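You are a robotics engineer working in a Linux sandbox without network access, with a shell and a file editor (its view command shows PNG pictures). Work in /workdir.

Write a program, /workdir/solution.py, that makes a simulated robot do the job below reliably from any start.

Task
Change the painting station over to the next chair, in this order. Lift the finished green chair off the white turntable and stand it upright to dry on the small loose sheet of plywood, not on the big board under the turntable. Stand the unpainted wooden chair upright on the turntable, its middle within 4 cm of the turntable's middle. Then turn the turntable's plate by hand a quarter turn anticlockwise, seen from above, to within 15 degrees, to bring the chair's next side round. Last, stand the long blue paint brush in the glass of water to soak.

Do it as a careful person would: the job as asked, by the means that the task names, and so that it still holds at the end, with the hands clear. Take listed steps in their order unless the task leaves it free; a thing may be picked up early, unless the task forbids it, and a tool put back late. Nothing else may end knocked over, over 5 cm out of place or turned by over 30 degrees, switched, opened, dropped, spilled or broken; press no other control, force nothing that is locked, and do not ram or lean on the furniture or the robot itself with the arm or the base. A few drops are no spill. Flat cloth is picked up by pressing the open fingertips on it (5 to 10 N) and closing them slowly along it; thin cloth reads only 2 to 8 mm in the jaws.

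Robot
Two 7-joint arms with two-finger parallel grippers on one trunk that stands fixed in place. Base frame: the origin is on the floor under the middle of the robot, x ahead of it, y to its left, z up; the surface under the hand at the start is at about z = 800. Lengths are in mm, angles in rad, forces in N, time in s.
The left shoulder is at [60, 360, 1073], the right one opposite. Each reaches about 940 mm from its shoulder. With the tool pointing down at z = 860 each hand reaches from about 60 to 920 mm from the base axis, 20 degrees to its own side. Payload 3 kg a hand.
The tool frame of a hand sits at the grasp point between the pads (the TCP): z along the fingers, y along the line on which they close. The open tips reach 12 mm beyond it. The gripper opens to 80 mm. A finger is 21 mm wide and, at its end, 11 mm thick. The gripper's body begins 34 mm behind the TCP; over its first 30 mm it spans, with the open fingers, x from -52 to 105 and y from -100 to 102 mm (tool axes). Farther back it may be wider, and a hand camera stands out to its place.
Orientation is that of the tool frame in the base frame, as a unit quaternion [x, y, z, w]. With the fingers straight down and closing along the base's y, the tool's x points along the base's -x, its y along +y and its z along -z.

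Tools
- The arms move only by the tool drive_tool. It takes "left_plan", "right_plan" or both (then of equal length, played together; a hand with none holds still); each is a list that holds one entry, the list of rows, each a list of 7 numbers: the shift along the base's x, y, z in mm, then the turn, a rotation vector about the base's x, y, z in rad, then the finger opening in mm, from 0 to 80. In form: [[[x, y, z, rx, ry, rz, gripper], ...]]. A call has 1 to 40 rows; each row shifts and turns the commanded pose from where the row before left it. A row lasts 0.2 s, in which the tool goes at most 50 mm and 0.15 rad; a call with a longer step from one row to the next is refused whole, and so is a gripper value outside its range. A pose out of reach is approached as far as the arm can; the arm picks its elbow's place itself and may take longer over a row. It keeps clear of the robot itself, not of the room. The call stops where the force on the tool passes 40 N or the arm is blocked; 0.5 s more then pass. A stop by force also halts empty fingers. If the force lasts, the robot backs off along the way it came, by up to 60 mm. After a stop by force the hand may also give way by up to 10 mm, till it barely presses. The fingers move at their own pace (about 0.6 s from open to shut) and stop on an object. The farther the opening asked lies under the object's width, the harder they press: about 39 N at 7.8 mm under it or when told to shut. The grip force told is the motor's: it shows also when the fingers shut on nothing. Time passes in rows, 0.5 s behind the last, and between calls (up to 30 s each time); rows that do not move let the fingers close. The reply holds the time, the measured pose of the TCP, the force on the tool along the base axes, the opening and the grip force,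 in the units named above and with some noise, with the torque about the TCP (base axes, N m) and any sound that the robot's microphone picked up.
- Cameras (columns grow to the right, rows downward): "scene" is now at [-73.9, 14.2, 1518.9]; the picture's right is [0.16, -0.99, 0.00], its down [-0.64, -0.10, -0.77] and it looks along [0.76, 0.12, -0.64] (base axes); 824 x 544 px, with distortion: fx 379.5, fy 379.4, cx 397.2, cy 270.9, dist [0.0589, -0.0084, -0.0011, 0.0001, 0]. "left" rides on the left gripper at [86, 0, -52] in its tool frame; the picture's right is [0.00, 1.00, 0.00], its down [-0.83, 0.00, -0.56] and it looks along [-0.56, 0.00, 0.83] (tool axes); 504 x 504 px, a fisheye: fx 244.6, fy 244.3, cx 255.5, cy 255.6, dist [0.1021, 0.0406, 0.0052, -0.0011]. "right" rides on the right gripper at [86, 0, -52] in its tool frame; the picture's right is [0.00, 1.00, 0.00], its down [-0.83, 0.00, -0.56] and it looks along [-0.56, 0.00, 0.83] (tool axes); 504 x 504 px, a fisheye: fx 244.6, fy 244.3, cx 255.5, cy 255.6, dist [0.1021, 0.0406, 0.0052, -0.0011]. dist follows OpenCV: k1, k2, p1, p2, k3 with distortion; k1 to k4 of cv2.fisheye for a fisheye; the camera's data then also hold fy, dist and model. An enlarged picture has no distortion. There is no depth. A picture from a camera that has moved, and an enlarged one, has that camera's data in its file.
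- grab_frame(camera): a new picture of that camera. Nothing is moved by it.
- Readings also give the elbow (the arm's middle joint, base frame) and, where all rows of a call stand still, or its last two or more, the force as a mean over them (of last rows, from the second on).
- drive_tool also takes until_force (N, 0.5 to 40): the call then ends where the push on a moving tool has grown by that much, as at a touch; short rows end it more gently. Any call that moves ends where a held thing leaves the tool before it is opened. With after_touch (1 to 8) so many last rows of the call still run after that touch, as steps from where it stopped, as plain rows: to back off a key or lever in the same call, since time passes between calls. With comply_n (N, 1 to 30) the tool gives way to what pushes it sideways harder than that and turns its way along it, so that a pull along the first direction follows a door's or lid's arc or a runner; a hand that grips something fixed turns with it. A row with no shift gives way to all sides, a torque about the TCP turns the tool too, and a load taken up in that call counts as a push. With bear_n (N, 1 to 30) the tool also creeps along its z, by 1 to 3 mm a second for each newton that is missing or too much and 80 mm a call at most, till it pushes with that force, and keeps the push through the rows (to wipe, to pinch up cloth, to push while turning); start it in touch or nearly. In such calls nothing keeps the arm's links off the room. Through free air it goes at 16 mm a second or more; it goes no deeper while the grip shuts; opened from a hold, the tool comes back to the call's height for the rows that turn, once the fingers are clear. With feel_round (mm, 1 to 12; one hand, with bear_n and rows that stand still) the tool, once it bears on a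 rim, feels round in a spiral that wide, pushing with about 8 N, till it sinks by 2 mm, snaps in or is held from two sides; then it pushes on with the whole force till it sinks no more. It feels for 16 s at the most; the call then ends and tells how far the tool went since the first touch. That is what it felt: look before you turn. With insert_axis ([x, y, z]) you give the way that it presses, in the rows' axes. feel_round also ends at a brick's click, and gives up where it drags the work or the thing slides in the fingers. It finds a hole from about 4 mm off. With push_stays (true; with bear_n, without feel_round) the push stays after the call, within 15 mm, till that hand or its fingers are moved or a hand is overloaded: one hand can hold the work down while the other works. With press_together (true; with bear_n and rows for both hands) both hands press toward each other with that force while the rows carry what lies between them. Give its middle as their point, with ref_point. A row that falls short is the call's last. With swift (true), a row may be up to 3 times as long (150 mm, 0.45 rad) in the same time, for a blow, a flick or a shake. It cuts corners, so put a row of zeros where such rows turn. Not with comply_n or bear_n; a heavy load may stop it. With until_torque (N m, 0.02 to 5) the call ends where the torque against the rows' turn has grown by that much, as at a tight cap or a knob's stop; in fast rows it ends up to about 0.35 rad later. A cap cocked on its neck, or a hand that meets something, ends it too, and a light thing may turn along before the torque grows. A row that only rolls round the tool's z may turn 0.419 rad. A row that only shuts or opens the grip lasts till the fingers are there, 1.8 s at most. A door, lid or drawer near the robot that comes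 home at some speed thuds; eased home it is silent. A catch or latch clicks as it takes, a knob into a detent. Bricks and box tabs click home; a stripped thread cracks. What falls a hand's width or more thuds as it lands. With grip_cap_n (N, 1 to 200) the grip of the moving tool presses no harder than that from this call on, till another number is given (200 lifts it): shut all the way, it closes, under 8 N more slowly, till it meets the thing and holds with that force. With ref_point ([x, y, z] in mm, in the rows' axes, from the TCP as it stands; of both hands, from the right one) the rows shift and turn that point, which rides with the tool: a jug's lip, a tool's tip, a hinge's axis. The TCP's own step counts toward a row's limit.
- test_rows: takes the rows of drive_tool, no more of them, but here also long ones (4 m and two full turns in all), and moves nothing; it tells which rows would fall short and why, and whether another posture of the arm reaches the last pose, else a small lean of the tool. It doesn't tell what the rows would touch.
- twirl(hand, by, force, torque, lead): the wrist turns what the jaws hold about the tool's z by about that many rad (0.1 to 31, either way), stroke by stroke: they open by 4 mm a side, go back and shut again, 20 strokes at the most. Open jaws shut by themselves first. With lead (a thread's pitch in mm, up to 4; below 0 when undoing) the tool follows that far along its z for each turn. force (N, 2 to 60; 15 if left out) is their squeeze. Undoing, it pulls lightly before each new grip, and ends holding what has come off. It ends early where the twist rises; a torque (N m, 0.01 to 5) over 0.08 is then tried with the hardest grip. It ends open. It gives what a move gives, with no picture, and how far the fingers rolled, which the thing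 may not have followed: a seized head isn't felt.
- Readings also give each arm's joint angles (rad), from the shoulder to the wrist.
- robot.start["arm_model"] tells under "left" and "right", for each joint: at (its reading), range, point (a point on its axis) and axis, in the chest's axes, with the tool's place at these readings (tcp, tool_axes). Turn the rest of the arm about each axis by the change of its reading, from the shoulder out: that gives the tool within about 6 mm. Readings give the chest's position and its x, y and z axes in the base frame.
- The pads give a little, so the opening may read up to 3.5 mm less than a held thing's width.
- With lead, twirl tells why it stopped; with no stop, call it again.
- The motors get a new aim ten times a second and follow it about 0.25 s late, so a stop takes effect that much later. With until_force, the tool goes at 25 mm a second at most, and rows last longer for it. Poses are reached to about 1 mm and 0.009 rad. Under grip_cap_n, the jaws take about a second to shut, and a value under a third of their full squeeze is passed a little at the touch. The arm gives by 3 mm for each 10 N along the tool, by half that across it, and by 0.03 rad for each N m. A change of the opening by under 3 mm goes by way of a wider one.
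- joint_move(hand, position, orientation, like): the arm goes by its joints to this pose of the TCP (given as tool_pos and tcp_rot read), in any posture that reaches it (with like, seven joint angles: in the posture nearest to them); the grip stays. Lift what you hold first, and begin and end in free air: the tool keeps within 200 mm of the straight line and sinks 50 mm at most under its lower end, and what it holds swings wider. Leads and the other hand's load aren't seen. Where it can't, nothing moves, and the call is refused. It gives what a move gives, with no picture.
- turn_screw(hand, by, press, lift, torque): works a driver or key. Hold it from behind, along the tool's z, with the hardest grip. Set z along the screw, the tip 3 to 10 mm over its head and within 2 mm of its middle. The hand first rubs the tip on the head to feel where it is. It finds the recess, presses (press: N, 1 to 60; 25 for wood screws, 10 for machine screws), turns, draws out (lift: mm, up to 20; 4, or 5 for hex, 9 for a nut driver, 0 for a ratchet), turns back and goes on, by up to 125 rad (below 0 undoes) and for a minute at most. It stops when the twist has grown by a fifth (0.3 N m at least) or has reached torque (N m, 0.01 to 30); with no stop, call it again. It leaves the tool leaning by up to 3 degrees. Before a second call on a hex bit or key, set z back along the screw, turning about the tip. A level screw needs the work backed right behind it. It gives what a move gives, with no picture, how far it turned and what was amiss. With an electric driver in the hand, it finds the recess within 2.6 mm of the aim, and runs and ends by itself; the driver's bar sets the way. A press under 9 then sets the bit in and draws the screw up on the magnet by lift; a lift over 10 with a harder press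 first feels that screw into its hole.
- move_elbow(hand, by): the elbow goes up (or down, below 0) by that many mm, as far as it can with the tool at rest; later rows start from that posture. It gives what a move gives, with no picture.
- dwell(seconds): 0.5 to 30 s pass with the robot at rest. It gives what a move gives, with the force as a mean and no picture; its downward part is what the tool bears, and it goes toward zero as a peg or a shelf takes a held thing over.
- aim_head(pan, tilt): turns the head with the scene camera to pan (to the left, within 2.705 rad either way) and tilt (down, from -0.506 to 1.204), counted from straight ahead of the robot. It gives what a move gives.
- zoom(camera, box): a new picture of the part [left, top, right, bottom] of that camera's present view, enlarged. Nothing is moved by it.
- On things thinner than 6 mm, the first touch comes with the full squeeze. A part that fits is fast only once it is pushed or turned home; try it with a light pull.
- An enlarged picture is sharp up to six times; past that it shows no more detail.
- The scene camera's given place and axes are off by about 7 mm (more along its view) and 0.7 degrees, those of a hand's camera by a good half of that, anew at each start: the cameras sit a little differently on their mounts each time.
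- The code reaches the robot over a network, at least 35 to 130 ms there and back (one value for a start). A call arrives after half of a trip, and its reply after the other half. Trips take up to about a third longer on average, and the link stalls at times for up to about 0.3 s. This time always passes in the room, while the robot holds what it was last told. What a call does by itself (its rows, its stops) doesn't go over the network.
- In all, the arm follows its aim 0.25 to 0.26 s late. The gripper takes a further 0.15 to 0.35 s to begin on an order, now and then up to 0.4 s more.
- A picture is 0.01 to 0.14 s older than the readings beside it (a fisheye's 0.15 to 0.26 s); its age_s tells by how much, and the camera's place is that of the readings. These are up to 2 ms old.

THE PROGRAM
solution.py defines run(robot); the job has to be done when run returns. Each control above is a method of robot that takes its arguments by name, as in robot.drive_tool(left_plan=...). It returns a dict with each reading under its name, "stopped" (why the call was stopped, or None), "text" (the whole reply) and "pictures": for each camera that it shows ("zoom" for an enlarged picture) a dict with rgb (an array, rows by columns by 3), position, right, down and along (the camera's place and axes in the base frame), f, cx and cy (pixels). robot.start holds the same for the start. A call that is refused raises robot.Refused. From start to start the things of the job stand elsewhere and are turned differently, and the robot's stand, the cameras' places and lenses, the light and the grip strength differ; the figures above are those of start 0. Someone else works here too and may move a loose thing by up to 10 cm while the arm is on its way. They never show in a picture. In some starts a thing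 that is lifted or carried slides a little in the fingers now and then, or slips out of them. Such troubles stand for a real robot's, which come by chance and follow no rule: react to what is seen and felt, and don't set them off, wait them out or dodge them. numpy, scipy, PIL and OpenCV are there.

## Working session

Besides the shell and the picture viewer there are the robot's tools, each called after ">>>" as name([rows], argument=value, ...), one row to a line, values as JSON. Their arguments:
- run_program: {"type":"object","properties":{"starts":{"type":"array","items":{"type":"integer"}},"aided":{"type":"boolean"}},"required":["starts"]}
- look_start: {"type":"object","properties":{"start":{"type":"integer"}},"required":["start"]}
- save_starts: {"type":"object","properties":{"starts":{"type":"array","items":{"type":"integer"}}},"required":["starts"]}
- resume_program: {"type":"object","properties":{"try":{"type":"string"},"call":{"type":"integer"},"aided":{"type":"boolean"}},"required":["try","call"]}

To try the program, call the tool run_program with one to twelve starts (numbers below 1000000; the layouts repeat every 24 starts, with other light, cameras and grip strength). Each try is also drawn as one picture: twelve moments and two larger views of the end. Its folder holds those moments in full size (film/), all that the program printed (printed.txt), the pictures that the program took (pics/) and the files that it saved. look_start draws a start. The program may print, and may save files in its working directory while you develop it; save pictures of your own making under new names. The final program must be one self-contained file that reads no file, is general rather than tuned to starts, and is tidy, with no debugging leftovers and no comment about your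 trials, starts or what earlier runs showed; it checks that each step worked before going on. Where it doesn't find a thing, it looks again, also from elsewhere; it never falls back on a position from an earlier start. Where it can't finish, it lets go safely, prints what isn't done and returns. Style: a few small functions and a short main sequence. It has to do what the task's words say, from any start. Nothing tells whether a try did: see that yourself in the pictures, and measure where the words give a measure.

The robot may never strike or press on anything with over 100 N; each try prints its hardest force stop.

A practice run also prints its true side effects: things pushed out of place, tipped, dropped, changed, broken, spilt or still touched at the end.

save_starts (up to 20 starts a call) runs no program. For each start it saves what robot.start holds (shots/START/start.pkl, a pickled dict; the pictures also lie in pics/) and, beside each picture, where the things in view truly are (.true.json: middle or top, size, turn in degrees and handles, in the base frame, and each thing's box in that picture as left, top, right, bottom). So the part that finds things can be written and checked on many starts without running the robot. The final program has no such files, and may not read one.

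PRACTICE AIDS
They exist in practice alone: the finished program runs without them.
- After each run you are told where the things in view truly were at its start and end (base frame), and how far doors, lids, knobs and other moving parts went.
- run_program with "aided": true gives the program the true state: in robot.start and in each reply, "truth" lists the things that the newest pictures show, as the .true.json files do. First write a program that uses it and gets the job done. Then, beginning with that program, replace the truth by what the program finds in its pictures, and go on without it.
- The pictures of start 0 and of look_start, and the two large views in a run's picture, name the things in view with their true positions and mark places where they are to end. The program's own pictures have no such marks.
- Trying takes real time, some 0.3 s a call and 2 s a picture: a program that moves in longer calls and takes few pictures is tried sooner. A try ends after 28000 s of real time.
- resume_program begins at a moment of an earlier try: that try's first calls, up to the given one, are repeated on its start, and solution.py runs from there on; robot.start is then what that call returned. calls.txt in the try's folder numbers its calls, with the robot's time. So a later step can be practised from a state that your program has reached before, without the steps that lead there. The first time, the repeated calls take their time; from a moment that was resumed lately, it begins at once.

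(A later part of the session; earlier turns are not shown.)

```bash
cd /workdir; cat src/a_geom.py src/b_arm.py src/c_things.py
```

```text
"""Changes the painting station over to the next chair. Lengths in mm, poses as 4x4 matrices."""
import copy
import itertools
from collections import namedtuple
from contextlib import suppress

import cv2
import numpy as np
from scipy.spatial import ConvexHull
from scipy.spatial.distance import cdist
from scipy.spatial.transform import Rotation

X, Y, Z = np.eye(3)
CROSS = np.cross(np.eye(3), np.eye(3)[:, None]).reshape(3, 9)
TABLE_Z, SHEET_Z, BOARD_Z, PLATE_Z = 800.0, 809.0, 812.0, 880.0
PLATE_RADIUS, GLASS_RADIUS, GLASS_HEIGHT = 140.0, 39.0, 92.0
HIGH = PLATE_Z + 185  # above everything on the table
REACH = 1020  # how far from the shoulder things are sought


class Failed(Exception):
    """A step could not be done."""


# ---------------------------------------------------------------- geometry

def unit(v):
    return v / (np.linalg.norm(v, axis=-1, keepdims=True) + 1e-12)


def pose(position=(0, 0, 0), turn=(0, 0, 0)):
    """Pose (or poses) from a position and a rotation vector."""
    position, turn = np.broadcast_arrays(np.array(position, float), np.array(turn, float))
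    angle = np.linalg.norm(turn, axis=-1)[..., None, None] + 1e-12
    K = (turn @ CROSS).reshape(turn.shape + (3,)) / angle
    T = np.zeros(position.shape[:-1] + (4, 4))
    T[..., :3, :3] = np.eye(3) + np.sin(angle) * K + (1 - np.cos(angle)) * K @ K
    T[..., :3, 3], T[..., 3, 3] = position, 1
    return T


def spin(axis, degrees):
    return pose(turn=np.multiply.outer(np.radians(degrees), axis))


def frame(position, y, z):
    """Pose with the given z axis and, as nearly as may be, the given y axis."""
    x = unit(np.cross(y, z))
    return np.vstack([np.column_stack([x, np.cross(unit(z), x), unit(z), position]), [0, 0, 0, 1]])


def moved(T, points):
    return points @ np.swapaxes(T[..., :3, :3], -1, -2) + T[..., None, :3, 3]


def apart(A, B, points):
    """How far the points lie apart, at most, between two poses."""
    return np.linalg.norm(moved(A, points) - moved(B, points), axis=-1).max(-1)


def rotation_vector(R):
    sines = R.reshape(R.shape[:-2] + (9,)) @ CROSS.T / 2
    cosine = (np.trace(R, axis1=-2, axis2=-1) - 1) / 2
    if cosine.min() < -0.9999:
        return Rotation.from_matrix(R).as_rotvec()
    return unit(sines) * np.arctan2(np.linalg.norm(sines, axis=-1), cosine)[..., None]


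def turn_between(A, B):
    """Rotation vector, in base axes, that takes A's orientation to B's."""
    return rotation_vector(B[..., :3, :3] @ np.swapaxes(A[..., :3, :3], -1, -2))


def heading(T):
    """Degrees by which a pose is turned about the vertical."""
    return np.degrees(np.arctan2(T[1, 0], T[0, 0]))


def is_level(T):
    return T[2, 2] > 0.9999


def line(A, B, step=20.0, step_turn=0.08):
    """Evenly spaced poses from A (left out) to B; for rows of poses, equally many in each row."""
    A, B = np.broadcast_arrays(A, B)
    shift, turn = (B - A)[..., None, :3, 3], turn_between(A, B)[..., None, :]
    count = int(max(np.linalg.norm(shift, axis=-1).max() / step, np.linalg.norm(turn, axis=-1).max() / step_turn)) + 1
    share = np.arange(1, count + 1)[:, None] / count
    return pose(A[..., None, :3, 3] + share * shift, share * turn) @ pose(turn=turn_between(np.eye(4), A)[..., None, :])


def hoisted(T, points, level):
    """The poses raised, where need be, till none of their points is under the level."""
    return pose(np.maximum(0, level - moved(T, points)[..., 2].min(-1))[..., None] * Z) @ T


def cheapest(costs, surcharge, rivals=5):
    """Index and sum of the least cost plus surcharge(index), among the first few that have a finite one."""
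    totals = {}
    for i in np.argsort(costs):
        if len(totals) >= rivals or costs[i] >= min(totals.values(), default=np.inf):
            break
        total = costs[i] + surcharge(i)
        if np.isfinite(total):
            totals[i] = total
    return min(totals.items(), key=lambda item: item[1], default=(None, np.inf))


def grid(*axes):
    return np.stack(np.meshgrid(*axes, indexing='ij'), -1).reshape(-1, len(axes))


def box_skin(low, high, step):
    """Points on the surface of a box."""
    points = grid(*[np.linspace(a, b, int(abs(b - a) / step) + 2) for a, b in zip(low, high)])
    return points[(np.isclose(points, low) | np.isclose(points, high)).any(1)]


# ---------------------------------------------------------------- the arm

PALM = np.vstack([box_skin((-33, -101, -100), (33, 101, -34), 17), box_skin((-52, -25, -100), (-34, 25, -44), 25),
                  box_skin((50, -22, -85), (97, 22, -48), 20), box_skin((105, -20, -95), (114, 20, -72), 25)])


def fingers(opening):
    """Points on both fingers, in the tool frame."""
    one = np.vstack([box_skin((-10.5, 0, -8), (10.5, 11, 12), 11), box_skin((-10.5, 4, -34), (10.5, 24, -20), 14)])
    one = one + Y * opening / 2
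    return np.vstack([one, one * (1, -1, 1)])


HAND = np.vstack([PALM, fingers(80)])


class Arm:
    """Kinematics of one arm and its moves; the robot's last reply is kept in `state`."""

    def __init__(self, robot, side):
        model = robot.start['arm_model'][side]
        chest = np.array(robot.start['chest position'])
        self.robot, self.side, self.state, self.opening = robot, side, robot.start, 80.0
        self.home, self.axes = np.array(model['at']), unit(np.array(model['axis']))
        self.points = model['point'] + chest
        self.low, self.high = np.array(model['range']).T + [[0.06], [-0.06]]
        self.low[3] = 0.52
        self.tool_home = frame(model['tcp'] + chest, *np.array(model['tool_axes'])[1:])
        self.shoulder, self.wall = self.points[0], None

    def read(self, name):
        return np.array(self.state[f'{self.side}_{name}'])

    @property
    def tool(self):
        return pose(self.read('tool_pos'), Rotation.from_quat(self.read('tcp_rot')).as_rotvec())

    @property
    def joints(self):
        return self.read('joint angles')

    def forward(self, q):
        """Tool poses, joint places and joint axes for rows of joint angles."""
        links = pose(self.points, (q - self.home)[..., None] * self.axes) @ pose(-self.points)
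        for j in range(1, 7):
            links[:, j] = links[:, j - 1] @ links[:, j]
        places, axes = moved(links, self.points[:, None])[:, :, 0], (links[..., :3, :3] @ self.axes[..., None])[..., 0]
        return links[:, 6] @ self.tool_home, places, axes

    def solve(self, targets, q, rounds=6, relax=0.0):
        """Joint angles near q that reach the targets, and which do; relax draws them off the limits and the wall."""
        for _ in range(rounds):
            tool, places, axes = self.forward(q)
            error = np.hstack([(targets[:, :3, 3] - tool[:, :3, 3]) / 300, turn_between(tool, targets)])
            J = np.concatenate([np.cross(axes, tool[:, None, :3, 3] - places) / 300, axes], 2).transpose(0, 2, 1)
            wish = relax * (np.clip(q, self.low + 0.5, self.high - 0.5) - q - q * (0, 0, 0.4, 0, 0.1, 0, 0))
            for j, margin, pull in ((3, 180, 0.005), (5, 160, 0.02)) if relax and self.wall is not None else ():
                joint, outward = places[:, j:j + 1], self.wall[:3, 1]
                crowded = np.clip((margin - (joint - self.wall[:3, 3]) @ outward) / 100, 0, 1)
                wish[:, :j] += relax * pull * crowded * (np.cross(axes[:, :j], joint - places[:, :j]) @ outward)
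            damping = (1e-4 + 0.05 * (error ** 2).sum(1))[:, None, None] * np.eye(6)
            step = wish + (J.mT @ np.linalg.solve(J @ J.mT + damping, error[..., None] - J @ wish[..., None]))[..., 0]
            q = np.clip(q + step / np.maximum(1, np.abs(step).max(1, keepdims=True) / 0.5), self.low, self.high)
        return q, np.linalg.norm(error, axis=1) < 0.006

    def strain(self, q):
        """How awkward the postures are."""
        tight = np.maximum(0, 1 - np.minimum(q - self.low, self.high - q) / 0.4)
        return (tight ** 2).sum(-1) + 0.15 * q[..., 2] ** 2 + 0.08 * q[..., 4] ** 2

    def postures(self, targets):
        """For each target the easiest posture, and its strain (inf where out of reach)."""
        seeds = np.tile(self.home, (3 * len(targets), 1))
        seeds[:, 6] = np.tile(self.low[6] + np.array([0.15, 0.5, 0.85]) * (self.high[6] - self.low[6]), len(targets))
        goals = np.repeat(targets, 3, 0)
        q, reached = self.solve(goals, self.solve(goals, seeds, 24, 0.4)[0])
        strain = np.where(reached, self.strain(q), np.inf).reshape(-1, 3)
        return q.reshape(-1, 3, 7)[np.arange(len(targets)), strain.argmin(1)], strain.min(1)

    def follow(self, q, stops):
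        """Joint angles along straight moves from postures q through rows of stops, and each way's effort (or inf)."""
        paths = np.concatenate([line(a, b, 35, 0.14) for a, b in zip(stops, stops[1:])], 1)
        tracks = np.tile(np.broadcast_to(q, (len(paths), 7))[:, None], (1, paths.shape[1] + 1, 1))
        able = np.ones(len(paths), bool)
        for k in range(paths.shape[1]):
            if able.any():
                tracks[able, k + 1], reached = self.solve(paths[able, k], tracks[able, k], 4)
                able[able] = reached
        steps = np.linalg.norm(np.diff(tracks, axis=1), axis=2)
        return tracks, np.where(able & (steps.max(1) < 0.7), self.strain(tracks).max(1) + 0.15 * steps.sum(1), np.inf)

    def balls(self, q):
        """Centres and radii of balls that cover the arm from the upper arm to the flange."""
        tool, places, axes = self.forward(q)
        elbow, wrist, last, along = places[:, 3], places[:, 5], places[:, 6], tool[:, :3, 2]
        centres = [places[:, 2], elbow + 30 * axes[:, 3], elbow - 30 * axes[:, 3], wrist + 35 * axes[:, 5],
                   wrist - 35 * axes[:, 5]] + [elbow + s * (wrist - elbow) for s in (0.25, 0.5, 0.75)]
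        centres += [tool[:, :3, 3] - back * along for back in (130, 170, 210, 240)]
        return np.stack(centres, 1), np.array([65, 65, 65, 58, 58, 78, 78, 78, 52, 52, 52, 50])

    def call(self, name, **arguments):
        try:
            self.state = getattr(self.robot, name)(**arguments)
        except self.robot.Refused as refusal:
            raise Failed(f'a move was refused: {refusal}') from None
        return self.state['stopped']

    def drive(self, path, **options):
        """Leads the tool through the poses; returns why it was stopped, or None."""
        for first in range(0, len(path), 40):
            poses = np.concatenate([[self.tool], path[first:first + 40]])
            rows = np.c_[np.diff(poses[:, :3, 3], axis=0), turn_between(poses[:-1], poses[1:]),
                         np.full(len(poses) - 1, self.opening)]
            if self.call('drive_tool', **{f'{self.side}_plan': [rows.tolist()]}, **options):
                return self.state['stopped']
        return None

    def go(self, target, step=20.0, **options):
        return self.drive(line(self.tool, target, step), **options)

    def reach(self, target, step=20.0, **options):
        """Like go, but the tool has to get there."""
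        if self.go(target, step, **options):
            raise Failed(f"the hand was stopped: {self.state['stopped']}")
        if apart(self.tool, target, HAND) > 8:
            raise Failed('the arm fell short of a pose')

    def grip(self, opening, **options):
        """Moves the fingers and returns the opening that they reach."""
        self.opening = float(opening)
        self.call('drive_tool', **{f'{self.side}_plan': [[[0.0] * 6 + [self.opening]] * 6]}, **options)
        return float(self.read('width'))

    def swing(self, goal):
        """Goes to a posture along the straight way of the joints."""
        start = self.joints
        hops = int(np.abs(goal - start).max() / 0.9) + 1
        for q in np.linspace(start, goal, hops + 1)[1:]:
            tool = self.forward(q[None])[0][0]
            if self.call('joint_move', hand=self.side, position=tool[:3, 3].tolist(), like=q.tolist(),
                         orientation=Rotation.from_matrix(tool[:3, :3]).as_quat().tolist()):
                raise Failed(f"the arm was stopped on its way: {self.state['stopped']}")


# ---------------------------------------------------------------- shapes of the things

# The tool's pose on a thing, the opening to come with, the width that the jaws should read, and a cost.
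Grasp = namedtuple('Grasp', 'tool opening width cost')


def box(low, high):
    return grid(*zip(low, high))


def ring(radius, z, count=36):
    angles = np.arange(count) * 2 * np.pi / count
    return np.c_[radius * np.cos(angles), radius * np.sin(angles), np.full(count, z)]


def slab(x0, x1, *levels):
    """Corners of a part from x0 to x1 wide, given by levels (z, least y, greatest y)."""
    return np.array([(x, y, z) for x in (x0, x1) for z, *ys in levels for y in ys], float)


def creases(corners, step):
    """Points along the sharp edges of a convex part, each with the edge's direction."""
    hull, points = ConvexHull(corners), []
    for i, j in zip(np.repeat(range(len(hull.simplices)), 3), hull.neighbors.ravel()):
        if i < j and hull.equations[i, :3] @ hull.equations[j, :3] < 0.8:
            a, b = corners[np.intersect1d(hull.simplices[i], hull.simplices[j])]
            count = int(np.linalg.norm(b - a) / step) + 1
            points += [(a + (b - a) * (k + 0.5) / count, unit(b - a)) for k in range(count)]
    return np.array(points)


class Thing:
    """A shape of convex parts, with its pose once it has been seen.

    probes: (points, the cue that they should show, weight); heart: (point, cue) that is sure to show;
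    steps: mm and degrees between the poses that a search tries; rests: the ways in which it may lie;
    sure: the score from which a sighting is believed; outlined: whether its outline is fitted too;
    bars: ends of its straight members, along which the picture's edges should run.
    """

    def __init__(self, name, parts, probes=(), heart=(np.zeros(3), None), steps=(4, 360), sure=0.5, outlined=True,
                 grasps=(), rests=(), bars=()):
        self.name, self.probes, self.heart, self.steps, self.sure = name, probes, heart, steps, sure
        self.outlined, self.grasps, self.rests, self.bars = outlined, list(grasps), rests, np.array(bars)
        self.pose = self.missed_at = self.hold = None
        self.corners = np.vstack(parts)
        self.edges = np.vstack([creases(part, np.ptp(self.corners, axis=0).sum() / 70) for part in parts])
        self.faces = [np.unique(ConvexHull(part).equations.round(4), axis=0) for part in parts]

    def shift(self, A, B):
        """How far the thing's corners lie apart between two poses; a round thing's turn doesn't count."""
        return apart(A, B, self.corners if self.steps[1] < 360 else np.zeros((1, 3)))

    def distance(self, points):
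        """How far the points lie outside the thing."""
        local = self.pose[:3, :3].T @ (points.reshape(-1, 3) - self.pose[:3, 3]).T
        gaps = np.maximum(self.corners.min(0)[:, None] - local, local - self.corners.max(0)[:, None]).max(0)
        near = gaps < 110
        gaps[near] = np.min([(faces[:, :3] @ local[:, near] + faces[:, 3:]).max(0) for faces in self.faces], axis=0)
        return gaps.reshape(points.shape[:-1])

    def covers(self, eye, points):
        """Which rays from the eye through the points meet the thing; all in its own frame."""
        met = np.zeros(len(points), bool)
        for faces in self.faces:
            slope = (points - eye) @ faces[:, :3].T
            reach = -(faces[:, :3] @ eye + faces[:, 3]) / np.where(slope == 0, 1e-9, slope)
            met |= np.where(slope < 0, reach, 0).max(1) < np.where(slope >= 0, reach, np.inf).min(1)
        return met


def mirrored(parts, axis=X):
    return parts + [part * (1 - 2 * axis) for part in parts]


def back_y(z):
    """Middle of a chair's leaning back at a height."""
    return -25.7 - 0.158 * (z - 70)


def make_chair(name, cue):
    """A chair that faces along its y, with its origin on the floor."""
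    parts = [box((-34, -28, 60.5), (34, 43, 69.5))]
    parts += mirrored([box((24, 31.5, 0), (33.5, 41.5, 60.5)), slab(24, 33.3, (0, -29, -20), (69.5, -31.2, -20.2)),
                       slab(24, 33, (69.5, -31.2, -20.2), (167, -45.2, -37))])
    rails = (105.5, 130.5, 153)
    parts += [slab(-24, 24, *[(h, back_y(h) - 2, back_y(h) + 2) for h in (z - 7, z + 7)]) for z in rails]
    legs = grid((-28.5, 28.5), (-25, 36.5), (12, 30, 48))
    back = np.vstack([grid((-28.5, 28.5), [0], (85, 105, 125, 145, 162)), grid((-12, 12), [0], rails)])
    back += np.outer(back_y(back[:, 2]), Y)
    air = np.array([(x, back_y(z), z) for x, z in [(0, 85), (-10, 85), (10, 85), (0, 180), (-20, 184), (20, 184)]])
    air = np.vstack([air, grid((-54, 54), [-34], (110, 150)), grid((-20, 20), (-8, -62), (135, 160))])
    probes = [(legs, cue, 0.3), (back, cue, 0.5), (grid((-22, 0, 22), (-10, 30), [68]), cue, 0.2), (air, cue, -0.15)]
    rests = [spin(Y, 90), spin(Y, -90), spin(X, 96), spin(X, -129), spin(X, -90)]
    bars = [[(28.5, back_y(z), z) for z in zs] for zs in ((72, 120), (120, 167))] + [[(34, -28, 65), (34, 43, 65)]]
    bars = mirrored([np.array(bar) for bar in bars + [[(28.5, y, 0), (28.5, y, 58)] for y in (-25, 36.5)]])
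    bars += [[(-24, y, z), (24, y, z)] for y, z in [(43, 65), (-28, 65)] + [(back_y(z), z) for z in rails]]
    return Thing(name, parts, probes, (np.array([0, 8, 67]), cue.replace('wood', 'warm')), (6, 10), 0.66,
                 grasps=chair_grasps(), rests=rests, bars=bars)


def chair_grasps():
    """Grasps on one post, across both, across the seat, on its edge and on a leg; most suit only a fallen chair."""
    up, front, grasps = unit(Z - 0.158 * Y), unit(Y + 0.158 * Z), []
    for lean, side in itertools.product(range(0, 136, 15), (-1, 1)):
        c, s = np.cos(np.radians(lean)), side * np.sin(np.radians(lean))
        for z, cost in [(145 - 18 * s * s, 0.0), (153, 0.9) if lean < 70 else (100, 0.3)]:
            grasps.append((frame((side * 28, back_y(z), z), front, -c * up - s * X), 44, 8, cost))
            grasps.append((frame((0, back_y(z), z) - 2 * s * front, X, -c * up - s * front), 80, 67, cost + 0.5))
        if 75 <= lean <= 90:
            grasps.append((frame((0, back_y(141), 141) + 3 * s * front, X, -c * up - s * front), 80, 67, 1.6))
        if lean >= 30:
            grasps.append((frame((0, 31 if side > 0 else -20, 63), X, -c * Z - s * Y), 80, 67, 1.0))
        if lean >= 45:
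            grasps.append((frame((side * 27, 5, 65), Z, -c * Y - s * X), 36, 9, 1.0))
        if 60 <= lean <= 120:
            grasps.append((frame((0, 36 if side > 0 else -21, 65), Z, -c * X - s * Y), 30, 9, 1.2))
        if lean >= 45 and lean % 30:
            for one, y in ((-1, -25), (1, 36.5)):
                grasps.append((frame((side * 28.5, y, 28), Y, c * Z - s * X), 36, 10, 1.6))
                grasps.append((frame((one * 28.5, 36.5 if side > 0 else -25, 28), X, c * Z - s * Y), 36, 10, 1.6))
    return [Grasp(tool @ spin(Z, roll), *rest) for tool, *rest in grasps for roll in (0, 180)]


def make_brush():
    """A brush along its x, bristles at the positive end."""
    def rod(*stations):
        return np.vstack([ring(radius, x, 6)[:, [2, 0, 1]] for x, radius in stations])

    def on_axis(*xs):
        return grid(xs, [0], [0])

    handle = np.linspace(-106, 51, 14)
    probes = [(on_axis(*handle), 'blue', 0.6), (grid(handle[::2], (-13, 13), [0]), 'blue', -0.5),
              (on_axis(-114, -120, -132, 59, 65, 75), 'blue', -0.3), (on_axis(92, 98, 104), 'warm', 0.4),
              (grid((90, 102), (-13, 13), [0]), 'warm', -0.12), (on_axis(62, 72, 82), 'warm', -0.12)]
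    grasps = [Grasp(pose((x, 0, -3)) @ spin(Y, pitch) @ frame((-10.5 * np.sign(pitch), 0, 12), Y * flip, -Z),
                    34, 6, cost + abs(pitch) / 30)
              for x, cost in ((-37, 0.0), (-52, 0.9), (-76, 1.8), (-20, 0.2), (5, 0.4), (35, 0.6), (60, 0.9), (80, 1.3))
              for pitch in (0, -15, 15, -30, 30) for flip in (1, -1)]
    return Thing('brush', [rod((-111, 1.3), (-66, 2.4), (28, 4.1), (94, 2.8), (112.5, 0.8))], probes,
                 (np.zeros(3), 'blue'), (3, 3), 0.7, False, grasps)


def make_sheet():
    def border(margin):
        a, b = 112.5 + margin, 82 + margin
        return np.vstack([grid(np.linspace(-100, 100, 6), (-b, b), [9]), grid((-a, a), np.linspace(-70, 70, 5), [9])])

    probes = [(border(-9), 'warm', 0.7), (grid((-60, 0, 60), (-35, 35), [9]), 'warm', 0.3), (border(14), 'warm', -1.3)]
    return Thing('plywood sheet', [box((-112.5, -82, 0), (112.5, 82, 9))], probes, (9 * Z, 'warm'), (10, 6), 0.62)


def make_glass():
    probes = [(ring(GLASS_RADIUS - 0.7, GLASS_HEIGHT - 1), 'thin line', 0.9),
              (ring(48, GLASS_HEIGHT, 18), 'thin line', -0.4), (ring(29, GLASS_HEIGHT, 12), 'thin line', -0.2),
              (ring(24, 66, 10), 'water', 0.5), (ring(62, 66, 14), 'water', -0.5)]
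    return Thing('glass', [np.vstack([ring(36, 0, 12), ring(GLASS_RADIUS + 2, GLASS_HEIGHT, 12)])], probes,
                 steps=(3, 360), sure=0.63, outlined=False)


def make_turntable():
    probes = [(ring(120, 16), 'blue', 0.8), (ring(70, 80, 12), 'blue', -1.5),
              (ring(PLATE_RADIUS - 12, 80, 24), 'pale', 0.4), (ring(PLATE_RADIUS + 12, 80, 24), 'warm', 0.4),
              (ring(PLATE_RADIUS, 74), 'edge', 0.6), (ring(PLATE_RADIUS - 25, 80, 24), 'edge', -0.4)]
    plate = np.vstack([ring(PLATE_RADIUS, 78), ring(PLATE_RADIUS, 64)])
    return Thing('turntable', [plate], probes, steps=(5, 360), sure=0.68)


def make_wall():
    """The wall on the right, which runs along its x; its y points into the room."""
    along = np.linspace(150, 800, 40)
    return Thing('wall', [box((-2000, -500, -900), (3000, 0, 2000))],
                 [(grid(along, [0], [0]), 'crease', 1.0), (grid(along, [45], [0]), 'crease', -0.3)])


def make_fittings():
    """The big board; the control box, teach arm, pots and model table; the space beyond the table's near edge.

    All are placed from the turntable, in the wall's axes.
    """
    def block(x, y, turn, length, width, height):
        corners = box((-length / 2, -width / 2, -50), (length / 2, width / 2, height))
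        return moved(pose((x, y, 0)) @ spin(Z, turn), corners)

    others = [block(62, 298, -46, 150, 140, 78), block(-42, 457, 0, 110, 110, 150), block(-274, 636, 0, 215, 55, 52),
              block(-313, 866, 0, 135, 135, 101), block(-150, 900, 0, 500, 400, 45)]
    return (Thing('board', [block(-11, 181, -46, 540, 482, BOARD_Z - TABLE_Z)]), Thing('other things', others),
            Thing('brink', [block(-880, 400, 0, 400, 2000, 200)]))


def make_pads():
    """The black pads of the open fingers, in the tool frame."""
    inside = grid((-5, 5), (-45, 45), (0, 6))
    outside = np.vstack([grid([0], (-34, 34, -56, 56), [4]), grid([12], (-46, 46), [14]), grid([-12], (-44, 44), [-6])])
    return Thing('finger pads', mirrored([box((-9, 40.3, -4.1), (9, 49, 10))], Y),
                 [(inside, 'black', 1), (outside, 'black', -0.7)])


def make_hand(opening):
    """What the hand hides from its own camera."""
    finger = [box((-12, -2, -10), (12, 14, 14)), slab(-13, 13, (-36, 0, 34), (-8, -2, 17))]
    body = box((-60, -140, -110), (36, 140, -35))
    return Thing('hand', mirrored([part + Y * opening / 2 for part in finger], Y) + [body])


# Every way in which a fallen chair might lean on something, in steps of 24 degrees.
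LEANINGS = [spin(X, tilt) @ spin(Z, tilt + turn) for tilt in range(24, 180, 24)
            for turn in np.linspace(0, 360, int(15 * np.sin(np.radians(tilt))), endpoint=False)]
# The brush's poses when it leans on the rim of the glass, in the glass's frame.
SOAKING = np.concatenate([spin(Z, np.arange(0, 360, 4)) @ pose((foot, 0, 9)) @ spin(Y, slope) @ pose(-112.5 * X)
                          for foot, slope in ((33, 50), (31, 53), (26, 56), (18, 60), (8, 65))])
```

```bash
cd /workdir; cat src/d_vision.py src/e_find.py
```

```text
# ---------------------------------------------------------------- seeing

def ramp(values, low, high):
    return np.clip((values - low) / (high - low), 0, 1)


def disc(size):
    return cv2.getStructuringElement(cv2.MORPH_ELLIPSE, (size, size))


def log_channels(rgb):
    return cv2.split(np.log(cv2.GaussianBlur(rgb.astype(np.float32), (0, 0), 0.7) + 12))


def colour_cast(rgb):
    """How much redder than blue the picture's white things look."""
    r, g, b = [channel[rgb[..., 2] <= 250] for channel in log_channels(rgb)]
    return float(np.percentile((r - b)[r + g + b >= np.percentile(r + g + b, 55)], 35))


def grain(colour):
    """The way in which edges run near each pixel: cosine and sine of twice their angle, faded where they are weak."""
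    dx, dy = [cv2.Sobel(colour, cv2.CV_32F, *order, scale=0.125) for order in ((1, 0), (0, 1))]
    xx, yy, xy = [cv2.GaussianBlur((a * b).sum(2), (0, 0), 2) for a, b in ((dx, dx), (dy, dy), (dx, dy))]
    return cv2.merge([yy - xx, -2 * xy]) / (xx + yy + 0.012 ** 2)[..., None]


def likeness(a, b):
    return unit(a.ravel()) @ unit(b.ravel())


def cue_maps(rgb, cast):
    """Maps from 0 to 1 of what each pixel looks like, and the colour channels in which edges are sought."""
    r, g, b = log_channels(rgb)
    light, warm = (r + g + b) / 3, r - b - cast
    blue_clipped, red_clipped = rgb[..., 2] > 250, rgb[..., 0] > 252
    warm = np.where(blue_clipped, np.minimum(warm, 0), np.where(red_clipped, 1.5, 1) * warm).astype(np.float32)
    white = np.abs(warm) < 0.08
    white &= light >= np.percentile(light[white], 30)
    light, green, teal, sky = [channel - np.median(channel[white]) for channel in
                               (light, g - (r + b) / 2, cv2.blur(g - r, (3, 3)), cv2.blur(b - g, (3, 3)))]
    greenness, colour = green - np.abs(warm) / 2, cv2.merge([light * 0.5, warm * 1.5, green])
    change = np.linalg.norm(cv2.morphologyEx(cv2.blur(colour, (3, 3)), cv2.MORPH_GRADIENT, disc(7)), axis=2)
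    maps = {'edge': ramp(change, 0.04, 0.15),
            'warm': ramp(warm, 0.08, 0.2) * ramp(-greenness, -0.15, -0.05),
            'wood': ramp(warm, 0.05, 0.13) * ramp(-greenness, -0.15, -0.05),
            'blue': ramp(-warm, 0.15, 0.45) * ramp(-greenness, -0.1, 0),
            'green': ramp(greenness, 0.04, 0.18),
            'black': ramp(-light, 0.55, 1.0),
            'pale': ramp(-np.abs(warm + 0.05), -0.25, -0.15) * ramp(light, -0.8, -0.5),
            'water': ramp(teal, 0.015, 0.04) * ramp(-teal, -0.2, -0.14) * ramp(-np.abs(sky - 0.02), -0.1, -0.06),
            'thin line': ramp(cv2.morphologyEx(light, cv2.MORPH_BLACKHAT, disc(9)), 0.03, 0.35) ** 0.7,
            'crease': ramp(cv2.morphologyEx(cv2.blur(light, (3, 3)), cv2.MORPH_BLACKHAT, disc(25)), 0, 0.8) ** 0.6
            * cv2.erode(ramp(-np.abs(warm), -0.25, -0.12), disc(11)),
            'grain': grain(colour)}
    return maps, colour


class View:
    """A hand camera's picture; `mount` corrects the camera's given pose, `clear` marks the pixels that tell."""

    def __init__(self, picture, cast, mount=np.eye(4)):
        self.maps, self.colour = cue_maps(picture['rgb'], cast)
        self.picture, self.camera = picture, frame(picture['position'], picture['down'], picture['along']) @ mount
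        self.centre, self.focal = np.float32([[picture['cx'], picture['cy']], [picture['f'], picture['fy']]])
        size = self.colour.shape[:2]
        off = np.abs(np.indices(size).T / size - 0.5).T
        self.clear = np.float32((off.max(0) < 0.488) & (np.hypot(*off) < 0.56))

    def bend(self, angle):
        """The fisheye's radius in the picture, in focal lengths, for rays at these angles."""
        return angle * np.polyval(np.float32([*self.picture['dist'][::-1], 1]), angle * angle)

    def project(self, points):
        local = moved(np.linalg.inv(self.camera), points).astype(np.float32)
        radius = np.hypot(local[..., 0], local[..., 1]) + 1e-6
        scale = self.bend(np.arctan2(radius, local[..., 2])) / radius
        return self.centre + self.focal * local[..., :2] * scale[..., None]

    def past(self, *things):
        """The same view without the pixels that the things cover."""
        rows, columns = self.clear.shape
        flat = (grid(np.arange(1, rows, 3), np.arange(1, columns, 3))[:, ::-1] - self.centre) / self.focal
        angles = np.linspace(0, 1.6, 50)
        angle = np.interp(np.linalg.norm(flat, axis=1, keepdims=True), self.bend(angles), angles)
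        rays, hidden = np.c_[unit(flat) * np.sin(angle), np.cos(angle)], np.zeros(len(flat), bool)
        for thing in things:
            camera = np.linalg.solve(thing.pose, self.camera)
            hidden |= thing.covers(camera[:3, 3], moved(camera, rays))
        hidden = cv2.resize(np.uint8(hidden).reshape(len(range(1, rows, 3)), -1), (columns, rows))
        view = copy.copy(self)
        view.clear = self.clear * (1 - cv2.dilate(hidden, disc(5)))
        return view

    def shows(self, points):
        return sample(self.clear, self.project(points[:, None]))[:, 0] > 0.5

    def share(self, thing, at):
        """How much of the thing is in view at that pose."""
        return self.shows(moved(at, thing.edges[:, 0])).mean()


def sample(image, uv):
    """The image's values at rows of pixel places."""
    return np.concatenate([cv2.remap(image, rows.astype(np.float32), None, cv2.INTER_LINEAR)
                           for rows in np.array_split(uv, len(uv) // 30000 + 1)])


def rate(view, thing, poses, every=1):
    """How well the thing's probes match the picture at each pose; about 1 at best."""
    if len(poses) > 5000:
        return np.concatenate([rate(view, thing, half, every) for half in np.array_split(poses, 2)])
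    total = 0.0
    for points, cue, weight in thing.probes:
        uv = view.project(moved(poses, points[::every]))
        clear = sample(view.clear, uv)
        total = total + weight * (sample(view.maps[cue], uv) * clear).mean(1) / (0.25 + 0.75 * clear.mean(1))
    if len(thing.bars):
        a, b = np.moveaxis(view.project(moved(poses, thing.bars.reshape(-1, 3))).reshape(len(poses), -1, 2, 2), 2, 0)
        dx, dy = np.moveaxis(b - a, -1, 0)
        way = np.stack([dx * dx - dy * dy, 2 * dx * dy], -1) / (dx * dx + dy * dy + 30)[..., None]
        seen = [sample(view.maps['grain'], a + share * (b - a)) for share in ((0.5,) if every > 1 else (0.25, 0.75))]
        total = total + 1.5 * (np.mean(seen, axis=0) * way).sum(2).mean(1)
    return total


def polish(view, thing, start, spread):
    """Best-rated pose near start, and its rating; spread gives the freedom along and about the thing's axes."""
    def changed(by):
        return start @ pose(thing.heart[0] + by[..., :3], by[..., 3:]) @ pose(-thing.heart[0])

    mean = np.zeros(6)
    for draws in np.random.default_rng(0).normal(size=(7, 160, 6)):
        steps = mean + draws * spread
        best = steps[np.argsort(rate(view, thing, changed(steps)))[-20:]]
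        mean, spread = best.mean(0), best.std(0) * 1.15
    return changed(mean), rate(view, thing, changed(mean)[None])[0]


def likeliest(view, thing, poses, count):
    """The best-rated poses, no two of them alike."""
    if not len(poses):
        return []
    if len(poses) > 20000:
        poses = poses[np.argsort(rate(view, thing, poses, 4))[-20000:]]
    poses, picked = poses[np.argsort(-rate(view, thing, poses))[:3000]], []
    while len(poses) and len(picked) < count:
        picked.append(poses[0])
        poses = poses[thing.shift(poses, poses[0]) > 25]
    return picked


def silhouette(view, thing, at):
    """Visible points of the thing's outline, and for each a point just outside it, in the thing's frame."""
    eye = np.linalg.solve(at, view.camera[:, 3])[:3]
    points, along = thing.edges[:, 0], thing.edges[:, 1]
    across = np.cross(along, unit(points - eye))
    side, end_on = 0.7 * unit(across), np.linalg.norm(across, axis=1) < 0.5
    one, other = thing.covers(eye, points + side), thing.covers(eye, points - side)
    keep = (one != other) & ~end_on & view.shows(moved(at, points))
    return points[keep], (points + np.where(one[:, None], -side, side))[keep]


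def fit(view, thing, start, spread, pivot=np.eye(4), reaches=(8, 6, 4, 3, 2, 2)):
    """Draws the thing's outline onto the picture's edges; returns the pose and the share of the outline found.

    spread: the freedom along and about the axes of the pivot, a frame on the thing; reaches: pixels searched.
    """
    def changed(by):
        return start @ pivot @ pose(by[..., :3], by[..., 3:]) @ np.linalg.inv(pivot)

    step, nudges = np.zeros(6), np.diag([0.5] * 3 + [0.005] * 3)
    for reach in reaches:
        at = changed(step)
        points, outside = silhouette(view, thing, at)
        if len(points) < 12:
            return start, 0.0
        uv = view.project(moved(at, points))
        outward = view.project(moved(at, outside)) - uv
        normal = unit(outward)
        offsets = np.arange(-reach - 1, reach + 1.1, 0.5)
        profile = sample(view.colour, uv[:, None] + offsets[:, None] * normal[:, None])
        strength, offsets = np.linalg.norm(profile[:, 4:] - profile[:, :-4], axis=2), offsets[2:-2]
        vote = (strength * np.exp(-0.3 * (offsets / reach) ** 2) + 1e-4) ** 8
        miss = vote @ offsets / vote.sum(1)
        clear = ramp(strength.max(1), 0.03, 0.12)
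        weight = clear / (1 + (3 * miss / reach) ** 2) / reach ** 2
        J = ((view.project(moved(changed(step + nudges), points)) - uv) * normal).sum(2).T / nudges.diagonal()
        prior = np.diag(1 / (np.array(spread) + 1e-6) ** 2)
        step = step + np.linalg.solve(J.T * weight @ J + prior, J.T * weight @ miss - prior @ step)
    return changed(step), float(np.mean(clear * (np.abs(miss) < np.maximum(1, 1.2 * np.linalg.norm(outward, axis=1)))))


def calibrate(picture, tool):
    """Correction of the hand camera's given pose, from where its picture shows the open finger pads."""
    view, pads = View(picture, colour_cast(picture['rgb'])), make_pads()
    near = likeliest(view, pads, tool @ pose(grid(*[np.arange(-9, 9.1, 1.5)] * 3)), 1)[0]
    seen, share = fit(view, pads, near, (5, 5, 5, 0.004, 0.004, 0.004), reaches=(10, 10, 8, 6, 4, 3, 2, 2))
    return np.linalg.inv(view.camera) @ tool @ np.linalg.inv(seen) @ view.camera, share


def find_wall(view, shoulder, hand):
    """Pose of the wall, from the dark crease where it meets the table, to the right of the hand."""
    wall, origin = make_wall(), shoulder * (1, 1, 0) + TABLE_Z * Z
    turns, offsets = grid(np.arange(-70, 70.1, 1), np.arange(100, 520, 6)).T
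    poses = pose(origin) @ spin(Z, turns) @ pose(-offsets[:, None] * Y)
    poses = poses[np.einsum('na,na->n', hand - poses[:, :3, 3], poses[:, :3, 1]) > 70]
    return polish(view, wall, likeliest(view, wall, poses, 1)[0], np.array([0, 5, 0, 0, 0, 0.01]))



# ---------------------------------------------------------------- finding a thing in a picture

def resting(view, thing, spots, rest):
    """Poses in which the thing could lie that way on the spots, as far as the picture allows."""
    heart, cue = thing.heart
    centres = spots + (max(0.0, -moved(rest, thing.corners)[:, 2].min()) + rest[2, :3] @ heart) * Z
    if cue and len(centres):
        centres = centres[(sample(view.maps[cue], view.project(centres[:, None]))[:, 0] > 0.15) | ~view.shows(centres)]
    turns = spin(Z, np.arange(0, 360, thing.steps[1])) @ rest @ pose(-heart)
    return (pose(centres)[:, None] @ turns).reshape(-1, 4, 4) if len(centres) else turns[:0]


def match(view, thing, start, spread, pivot=np.eye(4)):
    """The pose to which the outline is drawn from start, and its score."""
    at, share = fit(view, thing, start, spread, pivot)
    points, outside = silhouette(view, thing, at)
    if not len(thing.bars) or len(points) < 12:
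        return at, (share + rate(view, thing, at[None])[0]) / 2 if share else 0.0
    uv = view.project(moved(at, points))
    outward = view.project(moved(at, outside)) - uv
    outward = unit(outward) * np.maximum(1.5, 2 * np.linalg.norm(outward, axis=1, keepdims=True))
    within, without = sample(view.maps[thing.probes[0][1]], np.array([uv - outward, uv + 1.5 * outward])).mean(1)
    return at, 0.6 * share + 0.4 * within - 0.2 * without


def best_of(sightings):
    return max(sightings, key=lambda sighting: sighting[1], default=(None, 0.0))


def settle(view, thing, start):
    """Refines a likely pose and returns it with its score; a level pose stays level."""
    turn = 0.0 if thing.steps[1] == 360 else 0.15
    if not thing.outlined:
        return polish(view, thing, start, np.array([3, 3, 0, 0, 0, turn / 5]))
    return match(view, thing, start, (15, 15, 0, 0, 0, turn) if is_level(start) else (10, 10, 10, turn, turn, turn))


def spot(view, thing, poses, count=8):
    """Best pose of the thing in the picture, starting from the likeliest of these, and its score."""
    best = best_of([settle(view, thing, start) for start in likeliest(view, thing, poses, count)])
    if thing.outlined and best[1] > 0.4:
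        nudges = np.concatenate([spin(Z, [-12, 0, 12]), pose(7 * np.array([X, Y, -X, -Y]))])
        best = best_of([best] + [settle(view, thing, best[0] @ nudge) for nudge in nudges])
    return best


def spot_lying(view, chair, spots):
    """Best pose and score of a chair that lies flat on one of the spots."""
    poses = [at for rest in chair.rests for at in likeliest(view, chair, resting(view, chair, spots, rest), 8)]
    return spot(view, chair, np.array(poses), 30)


def spot_leaning(view, chair, spots):
    """Best pose and score of a chair that is tilted in any way."""
    poses = [at for rest in LEANINGS for at in likeliest(view, chair, resting(view, chair, spots[::3], rest), 4)]
    poses = [polish(view, chair, at, np.repeat([6, 0.15], 3))[0] for at in likeliest(view, chair, np.array(poses), 100)]
    return spot(view, chair, np.array(poses), 30)


def slips(view, chair, tool, hold):
    """Likely poses of a chair that has slid or swung between the pads since it had that hold."""
    slides, swings = grid((0, 10, 20, 32), np.arange(-50, 51, 10)).T
    sagged = tool @ pose(np.outer(slides, -tool[2, :3] * (1, 0, 1))) @ spin(Y, swings) @ np.linalg.inv(hold)
    shifts = pose(grid(range(-32, 33, 4), [0], range(-32, 33, 4)))[:, None] @ spin(Y, range(-51, 52, 3))
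    likely = likeliest(view, chair, tool @ shifts.reshape(-1, 4, 4) @ np.linalg.inv(hold), 6)
    return [*sagged, *[polish(view, chair, at, np.repeat([3, 0.04], 3))[0] for at in likely]]
```

```bash
cd /workdir; cat src/f_station.py src/g_eyes.py
```

```text
# ---------------------------------------------------------------- the room, and moving in it

class Room:
    """What is known of the things on the table, and the working (right) arm's way among them."""

    def __init__(self, robot):
        self.robot, self.arm, self.idle = robot, Arm(robot, 'right'), Arm(robot, 'left')
        self.green, self.wooden = make_chair('green chair', 'green'), make_chair('wooden chair', 'wood')
        self.turntable, self.sheet, self.glass, self.brush = make_turntable(), make_sheet(), make_glass(), make_brush()
        self.things = [self.turntable, self.sheet, self.glass, self.brush, self.green, self.wooden]
        self.wall, (self.board, self.others, self.brink) = make_wall(), make_fittings()

    def point(self, ahead, aside, z=TABLE_Z):
        """The point that far along the wall from the shoulder, and that far out from it."""
        return moved(self.wall.pose, np.array([[ahead, aside, z - TABLE_Z]]))[0]

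    def obstacles(self, but=None):
        things = [self.wall, self.others, self.turntable, self.glass, self.brush, self.green, self.wooden]
        return [thing for thing in things if thing.pose is not None and thing is not but]

    def clearances(self, q, opening, touched=None, ignored=None, floor=TABLE_Z):
        """Distances of the arm and hand from each obstacle (columns), for rows of joint angles."""
        tools = self.arm.forward(q)[0]
        centres, radii = self.arm.balls(q)
        points = np.concatenate([centres, moved(tools, PALM), moved(tools, fingers(opening))], 1)
        balls, solid = len(radii), len(radii) + len(PALM)
        radii = np.r_[radii, np.zeros(points.shape[1] - balls)]
        heights = points[..., 2] - radii
        gaps = [heights[:, :balls] - max(floor, TABLE_Z + 25), heights[:, :solid] - floor - 10,
                heights - floor + (40 if touched else 0)]
        for thing in self.obstacles(ignored):
            gaps.append((thing.distance(points) - radii)[:, :solid if thing is touched else None])
        off_base = points[:, 8:] - self.arm.shoulder
        off_base[..., 2] = np.maximum(off_base[..., 2], 0)
        gaps.append(np.linalg.norm(off_base, axis=2) - radii[8:] - 130)
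        other, other_radii = self.idle.balls(self.idle.joints[None])
        other = np.vstack([other[0], self.idle.shoulder - np.outer([0, 150, 300], Z)])
        few = np.r_[:balls, balls:len(radii):6]
        between = cdist(other, points[:, few].reshape(-1, 3)) - np.r_[other_radii + 25, 160, 110, 110][:, None]
        gaps.append(between.min(0).reshape(len(q), -1) - radii[few])
        return np.stack([gap.min(1) for gap in gaps], 1)

    def load_clearances(self, q, thing, hold, sag):
        """The same for a thing that the tool holds at that pose; it may slide down in the jaws by sag."""
        points = moved(self.arm.forward(q)[0] @ np.linalg.inv(hold), thing.edges[::3, 0])
        points = np.concatenate([points, points - sag * Z], 1)
        gaps = [points[..., 2] - TABLE_Z - 15] + [other.distance(points) for other in self.obstacles(thing)]
        return np.stack([gap.min(1) for gap in gaps], 1) - 8

    def crowding(self, thing, poses):
        """How closely other things, steps in the table's surface and its edge hem the thing in at each pose."""
        points = moved(poses, thing.edges[::3, 0])
        reaches = [(other, 150) for other in self.obstacles(thing)]
        reaches += [(other, 45) for other in (self.board, self.sheet, self.brink)]
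        return sum(np.maximum(0, 1 - other.distance(points).min(1) / reach) ** 2 for other, reach in reaches)

    def on_step(self, tools, opening):
        """At which tool poses a finger would come down on the board or the sheet, short of its depth."""
        tips = moved(tools, fingers(opening + 8)) + 4 * Z
        return np.minimum(self.board.distance(tips), self.sheet.distance(tips)).min(-1) < 0

    def route(self, goal):
        """Postures by which the empty hand gets to the goal posture, high above the table."""
        arm, ends = self.arm, np.array([self.arm.joints, goal])
        want = self.clearances(ends, 80, floor=HIGH - 40).min(1) - 2
        shifts = [self.wall.pose[:3, :3] @ s for s in ([-30, 30, 60], [-70, 90, 130], [-150, 200, 200])]
        tools = arm.forward(ends)[0]
        outs, ins = [[[]] + [[q] for q in arm.solve(pose(shifts) @ tool, np.tile(end, (3, 1)), 12)[0]]
                     for end, tool in zip(ends, tools)]
        middle = arm.forward(ends.mean(0, keepdims=True))[0]
        middle[0, :3, 3] = self.point(430, 420, 1250)
        hubs = [[], list(arm.solve(middle, ends.mean(0, keepdims=True), 20, 0.3)[0])]
        for hub, (out, into) in itertools.product(hubs, sorted(itertools.product(range(4), repeat=2), key=sum)):
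            stops = [ends[0]] + outs[out] + hub + ins[into] + [goal]
            way = np.vstack([np.linspace(a, b, int(np.abs(b - a).max() / 0.07) + 2) for a, b in zip(stops, stops[1:])])
            off = np.linalg.norm(arm.forward(way)[0][:, None, :3, 3] - tools[:, :3, 3], axis=2)
            if (self.clearances(way, 80, floor=HIGH - 40).min(1) > np.minimum(30, (want + 0.1 * off).min(1))).all():
                return stops[1:]
        return None

    def rise(self):
        """Lifts the hand above everything on the table."""
        high = hoisted(self.arm.tool, HAND, HIGH + 5)
        if high[2, 3] > self.arm.tool[2, 3] + 8:
            self.arm.go(high, step=30)

    def travel(self, goal):
        self.rise()
        stops = self.route(goal)
        if stops is None:
            raise Failed('there is no free way for the arm')
        for q in stops:
            self.arm.swing(q)

    def park_idle_arm(self):
        idle = self.idle
        idle.go(pose(max(0, 1200 - idle.tool[2, 3]) * Z) @ idle.tool, step=40)
        idle.swing(idle.postures((pose(idle.shoulder + (130, 250, 150)) @ spin(Y, 180))[None])[0][0])


def tightness(gaps, from_here=False):
    """Cost of passing obstacles at these distances (rows along a way); inf if it comes too near one."""
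    if (gaps < (np.minimum(6, gaps[0] - 6) if from_here else 6)).any():
        return np.inf
    return float(((np.clip(36 - gaps.min(0), 0, 30) / 30) ** 2).sum())


# ---------------------------------------------------------------- looking for things

class Eyes:
    """Keeps the room's things up to date with the working hand's camera."""

    SURVEY = ((700, 220), (330, 300), (330, 680), (520, 150), (200, 200), (560, 560), (180, 520), (400, 880))

    def __init__(self, room):
        self.room, self.arm, self.mount = room, room.arm, np.eye(4)
        self.places, self.casts, self.taken = [], [], None
        picture = room.robot.start['pictures']['right']
        self.lens = np.linalg.inv(self.arm.tool) @ frame(picture['position'], picture['down'], picture['along'])

    def look(self):
        """A picture, once the arm is at rest."""
        self.arm.call('dwell', seconds=0.5)
        hand = make_hand(float(self.arm.read('width')))
        hand.pose = self.arm.tool
        picture = self.room.robot.grab_frame(camera='right')['pictures']['right']
        self.casts.append(colour_cast(picture['rgb']))
        usual = np.median(self.casts[:7])
        return View(picture, np.clip(self.casts[-1], usual - 0.02, usual + 0.02), self.mount).past(hand)

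    def get_bearings(self):
        """Corrects the camera's mount and finds the wall; while in doubt, it turns right and looks again."""
        arm, mounts, walls = self.arm, [], []
        for count in range(4):
            if count:
                arm.go(pose((0, 20, 20)) @ arm.tool @ spin(Z, 35))
            picture = self.look().picture
            mounts.append(calibrate(picture, arm.tool))
            self.mount, fitted = best_of(mounts)
            walls.append(find_wall(View(picture, self.casts[-1], self.mount), arm.shoulder, arm.tool[:3, 3]))
            wall, score = best_of(walls)
            if fitted > 0.7 and score > 0.48:
                break
        if fitted < 0.5 or score < 0.25:
            raise Failed('the finger pads or the wall beside the table were not made out')
        self.room.wall.pose = arm.wall = wall

    def look_at(self, point, fresh=False):
        """Moves the camera to see the point; fresh asks for a side that it has not been on lately."""
        room, arm = self.room, self.arm
        room.rise()
        if arm.opening < 80:
            arm.grip(80)
        turns, leans, rolls = grid(np.arange(0, 360, 30), (12, 28, 44), np.arange(0, 360, 90)).T
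        aims = pose(point) @ spin(Z, turns) @ spin(Y, 180 - leans) @ spin(Z, rolls)
        under = HIGH + 10 - moved(aims @ spin(X, -14) @ np.linalg.inv(self.lens), HAND)[..., 2].min(1)
        distances = np.maximum(330, under / np.cos(np.radians(leans)))
        cameras = aims @ pose(-distances[:, None] * Z) @ spin(X, -14)
        q, costs = arm.postures(cameras @ np.linalg.inv(self.lens))
        costs += 0.25 * np.linalg.norm(q - arm.joints, axis=1) + np.abs(leans - 28) / 50 + distances / 400
        for place in self.places[-6:] if fresh else []:
            costs += 3 * np.exp(-(np.linalg.norm(cameras[:, :3, 3] - place, axis=1) / 170) ** 2)
        for i in np.argsort(costs)[:min(40, np.isfinite(costs).sum())]:
            if room.clearances(q[i][None], 80).min() > 40:
                with suppress(Failed):
                    room.travel(q[i])
                    break
        view = self.look()
        self.places.append(view.camera[:3, 3])
        return view

    def unblocked(self, view, thing):
        """The view without the chairs, which may be in front of any other thing."""
        chairs = (self.room.green, self.room.wooden)
        return view if thing in chairs else view.past(*[chair for chair in chairs if chair.pose is not None])

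    def spots(self, thing, radius):
        """Points of the table and what lies flat on it, within a radius of the thing's last place."""
        room, shoulder = self.room, self.arm.shoulder
        across = np.arange(-min(radius, REACH), min(radius, REACH), thing.steps[0])
        spots = grid(across, across, [TABLE_Z]) + (thing.pose[:3, 3] if radius < REACH else shoulder) * (1, 1, 0)
        spots = spots[(room.wall.distance(spots) > 0) & (np.linalg.norm((spots - shoulder)[:, :2], axis=1) < REACH)]
        for support, top in ((room.sheet, SHEET_Z), (room.board, BOARD_Z), (room.turntable, PLATE_Z)):
            if support.pose is not None and thing.grasps:
                spots[support.distance(spots * (1, 1, 0) + (top - 5) * Z) < 0, 2] = top
        return spots

    def search(self, view, thing, radius, guesses=()):
        """Best pose of the thing in plain view, and its score; with guesses of its pose it may have fallen too."""
        def weighed(at, score):
            if at is None:
                return at, score
            far = max(0.0, np.linalg.norm(at[:3, 3] - view.camera[:3, 3]) - 500)
            return at, score - 0.4 * (1 - view.share(thing, at)) - far / 1500 - 0.05 * (not is_level(at))

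        view, spots = self.unblocked(view, thing), self.spots(thing, radius)
        spots = spots[view.shows(spots + 40 * Z)]
        best = weighed(*spot(view, thing, resting(view, thing, spots, np.eye(4))))
        if guesses and thing.outlined:
            best = best_of([best] + [weighed(*settle(view, thing, guess)) for guess in guesses])
            expected = best[1] > thing.sure and is_level(best[0]) and thing.shift(best[0], guesses[0]) < 25
            for spot_fallen in (spot_lying, spot_leaning):
                if not expected and best[1] < thing.sure + 0.1:
                    best = best_of([best, weighed(*spot_fallen(view, thing, spots))])
        elif guesses and best[1] < thing.sure:
            at, score = spot(view, thing, self.room.glass.pose @ SOAKING)
            best = best_of([best, (at, score + 0.28)])  # the bristles don't show under water
        return best

    def survey(self):
        """Looks over the table till every thing has been seen for sure."""
        room = self.room
        scores = {thing: thing.sure for thing in room.things}
        for count, place in enumerate(2 * self.SURVEY):
            view = self.look_at(room.point(*place), fresh=count >= len(self.SURVEY))
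            for thing in room.things:
                at, score = self.search(view, thing, np.inf)
                if score > scores[thing]:
                    thing.pose, scores[thing] = at, score
            missing = [thing.name for thing in room.things if thing.pose is None]
            doubtful = any(scores[thing] < thing.sure + 0.1 for thing in room.things)
            if count >= (5 if doubtful else 2) and not missing:
                origin = frame(room.turntable.pose[:3, 3], room.wall.pose[:3, 1], Z)
                room.board.pose = room.others.pose = room.brink.pose = origin
                return
        raise Failed('not found: ' + ', '.join(missing))

    def track(self, view, thing):
        """Finds the thing in the picture at its last place, or else near it; tells whether it did."""
        view = self.unblocked(view, thing)
        at, score = settle(view, thing, thing.pose)
        benefit = 0.13 + 0.3 * (1 - view.share(thing, at)) if thing.shift(at, thing.pose) < 15 else 0.0
        if score + benefit < thing.sure + 0.2:
            nearby = spot(view, thing, resting(view, thing, self.spots(thing, 130), np.eye(4)))
            (at, score), benefit = best_of([(at, score + benefit), nearby]), 0.0
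        if score + benefit > thing.sure:
            thing.pose = at
        return thing.pose is at

    def notice(self, view, *but):
        """Keeps track of the other loose things that are in plain view."""
        for thing in self.room.things[1:]:
            if thing not in but and view.share(thing, thing.pose) > 0.85:
                self.track(view, thing)

    def locate(self, thing):
        """Finds the thing anew, round its last place and then all over; a doubtful sighting needs a second one."""
        near = np.minimum(moved(thing.pose, thing.corners).mean(0), (np.inf, np.inf, PLATE_Z + 50))
        guesses = [thing.pose]
        for count, point in enumerate([near] * 3 + [self.room.point(*place) for place in self.SURVEY]):
            for again in (False, True):
                view = self.look_at(point, fresh=count > 0 or again)
                at, score = self.search(view, thing, (150, 280)[count] if count < 2 else np.inf, guesses)
                if score <= thing.sure - 0.1 * thing.outlined:
                    break
                thing.pose, point = at, moved(at, thing.corners).mean(0)
                witnesses = guesses if score > thing.sure else guesses[1:]
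                if score > thing.sure + 0.17 or any(thing.shift(guess, at) < 25 for guess in witnesses):
                    self.notice(view, thing)
                    return
                guesses.append(at)
        raise Failed(f'the {thing.name} was not found')

    def note_hold(self, chair):
        """Remembers how a chair that has just been taken sits in the jaws, and how its edges look there."""
        view = self.look()
        self.taken = chair.hold.tool, view.maps['grain'], view.clear > view.past(chair).clear

    def hold_of(self, view, chair):
        """The tool's pose on the held chair; if it no longer looks as it did when taken, it has slid or swung."""
        tool, (hold, edges, inside) = self.arm.tool, self.taken
        starts = [tool @ np.linalg.inv(hold)]

        def sighting(start):
            at, score = match(view, chair, start, (6, 1.5, 6, 0.02, 0.15, 0.02), hold)
            shown = min(1, len(silhouette(view, chair, at)[0]) / 60)
            return at, score - 0.25 * (1 - shown) - chair.shift(at, starts[0]) / 800

        if likeness(edges[inside], view.maps['grain'][inside]) < 0.8:
            starts += [tool @ np.linalg.inv(chair.hold.tool), *slips(view, chair, tool, hold)]
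        best = best_of(map(sighting, starts))
        for _ in range(2):
            best = best_of([best, sighting(best[0])])
        at, score = best
        return np.linalg.solve(at, tool) if score > 0.4 else chair.hold.tool
```

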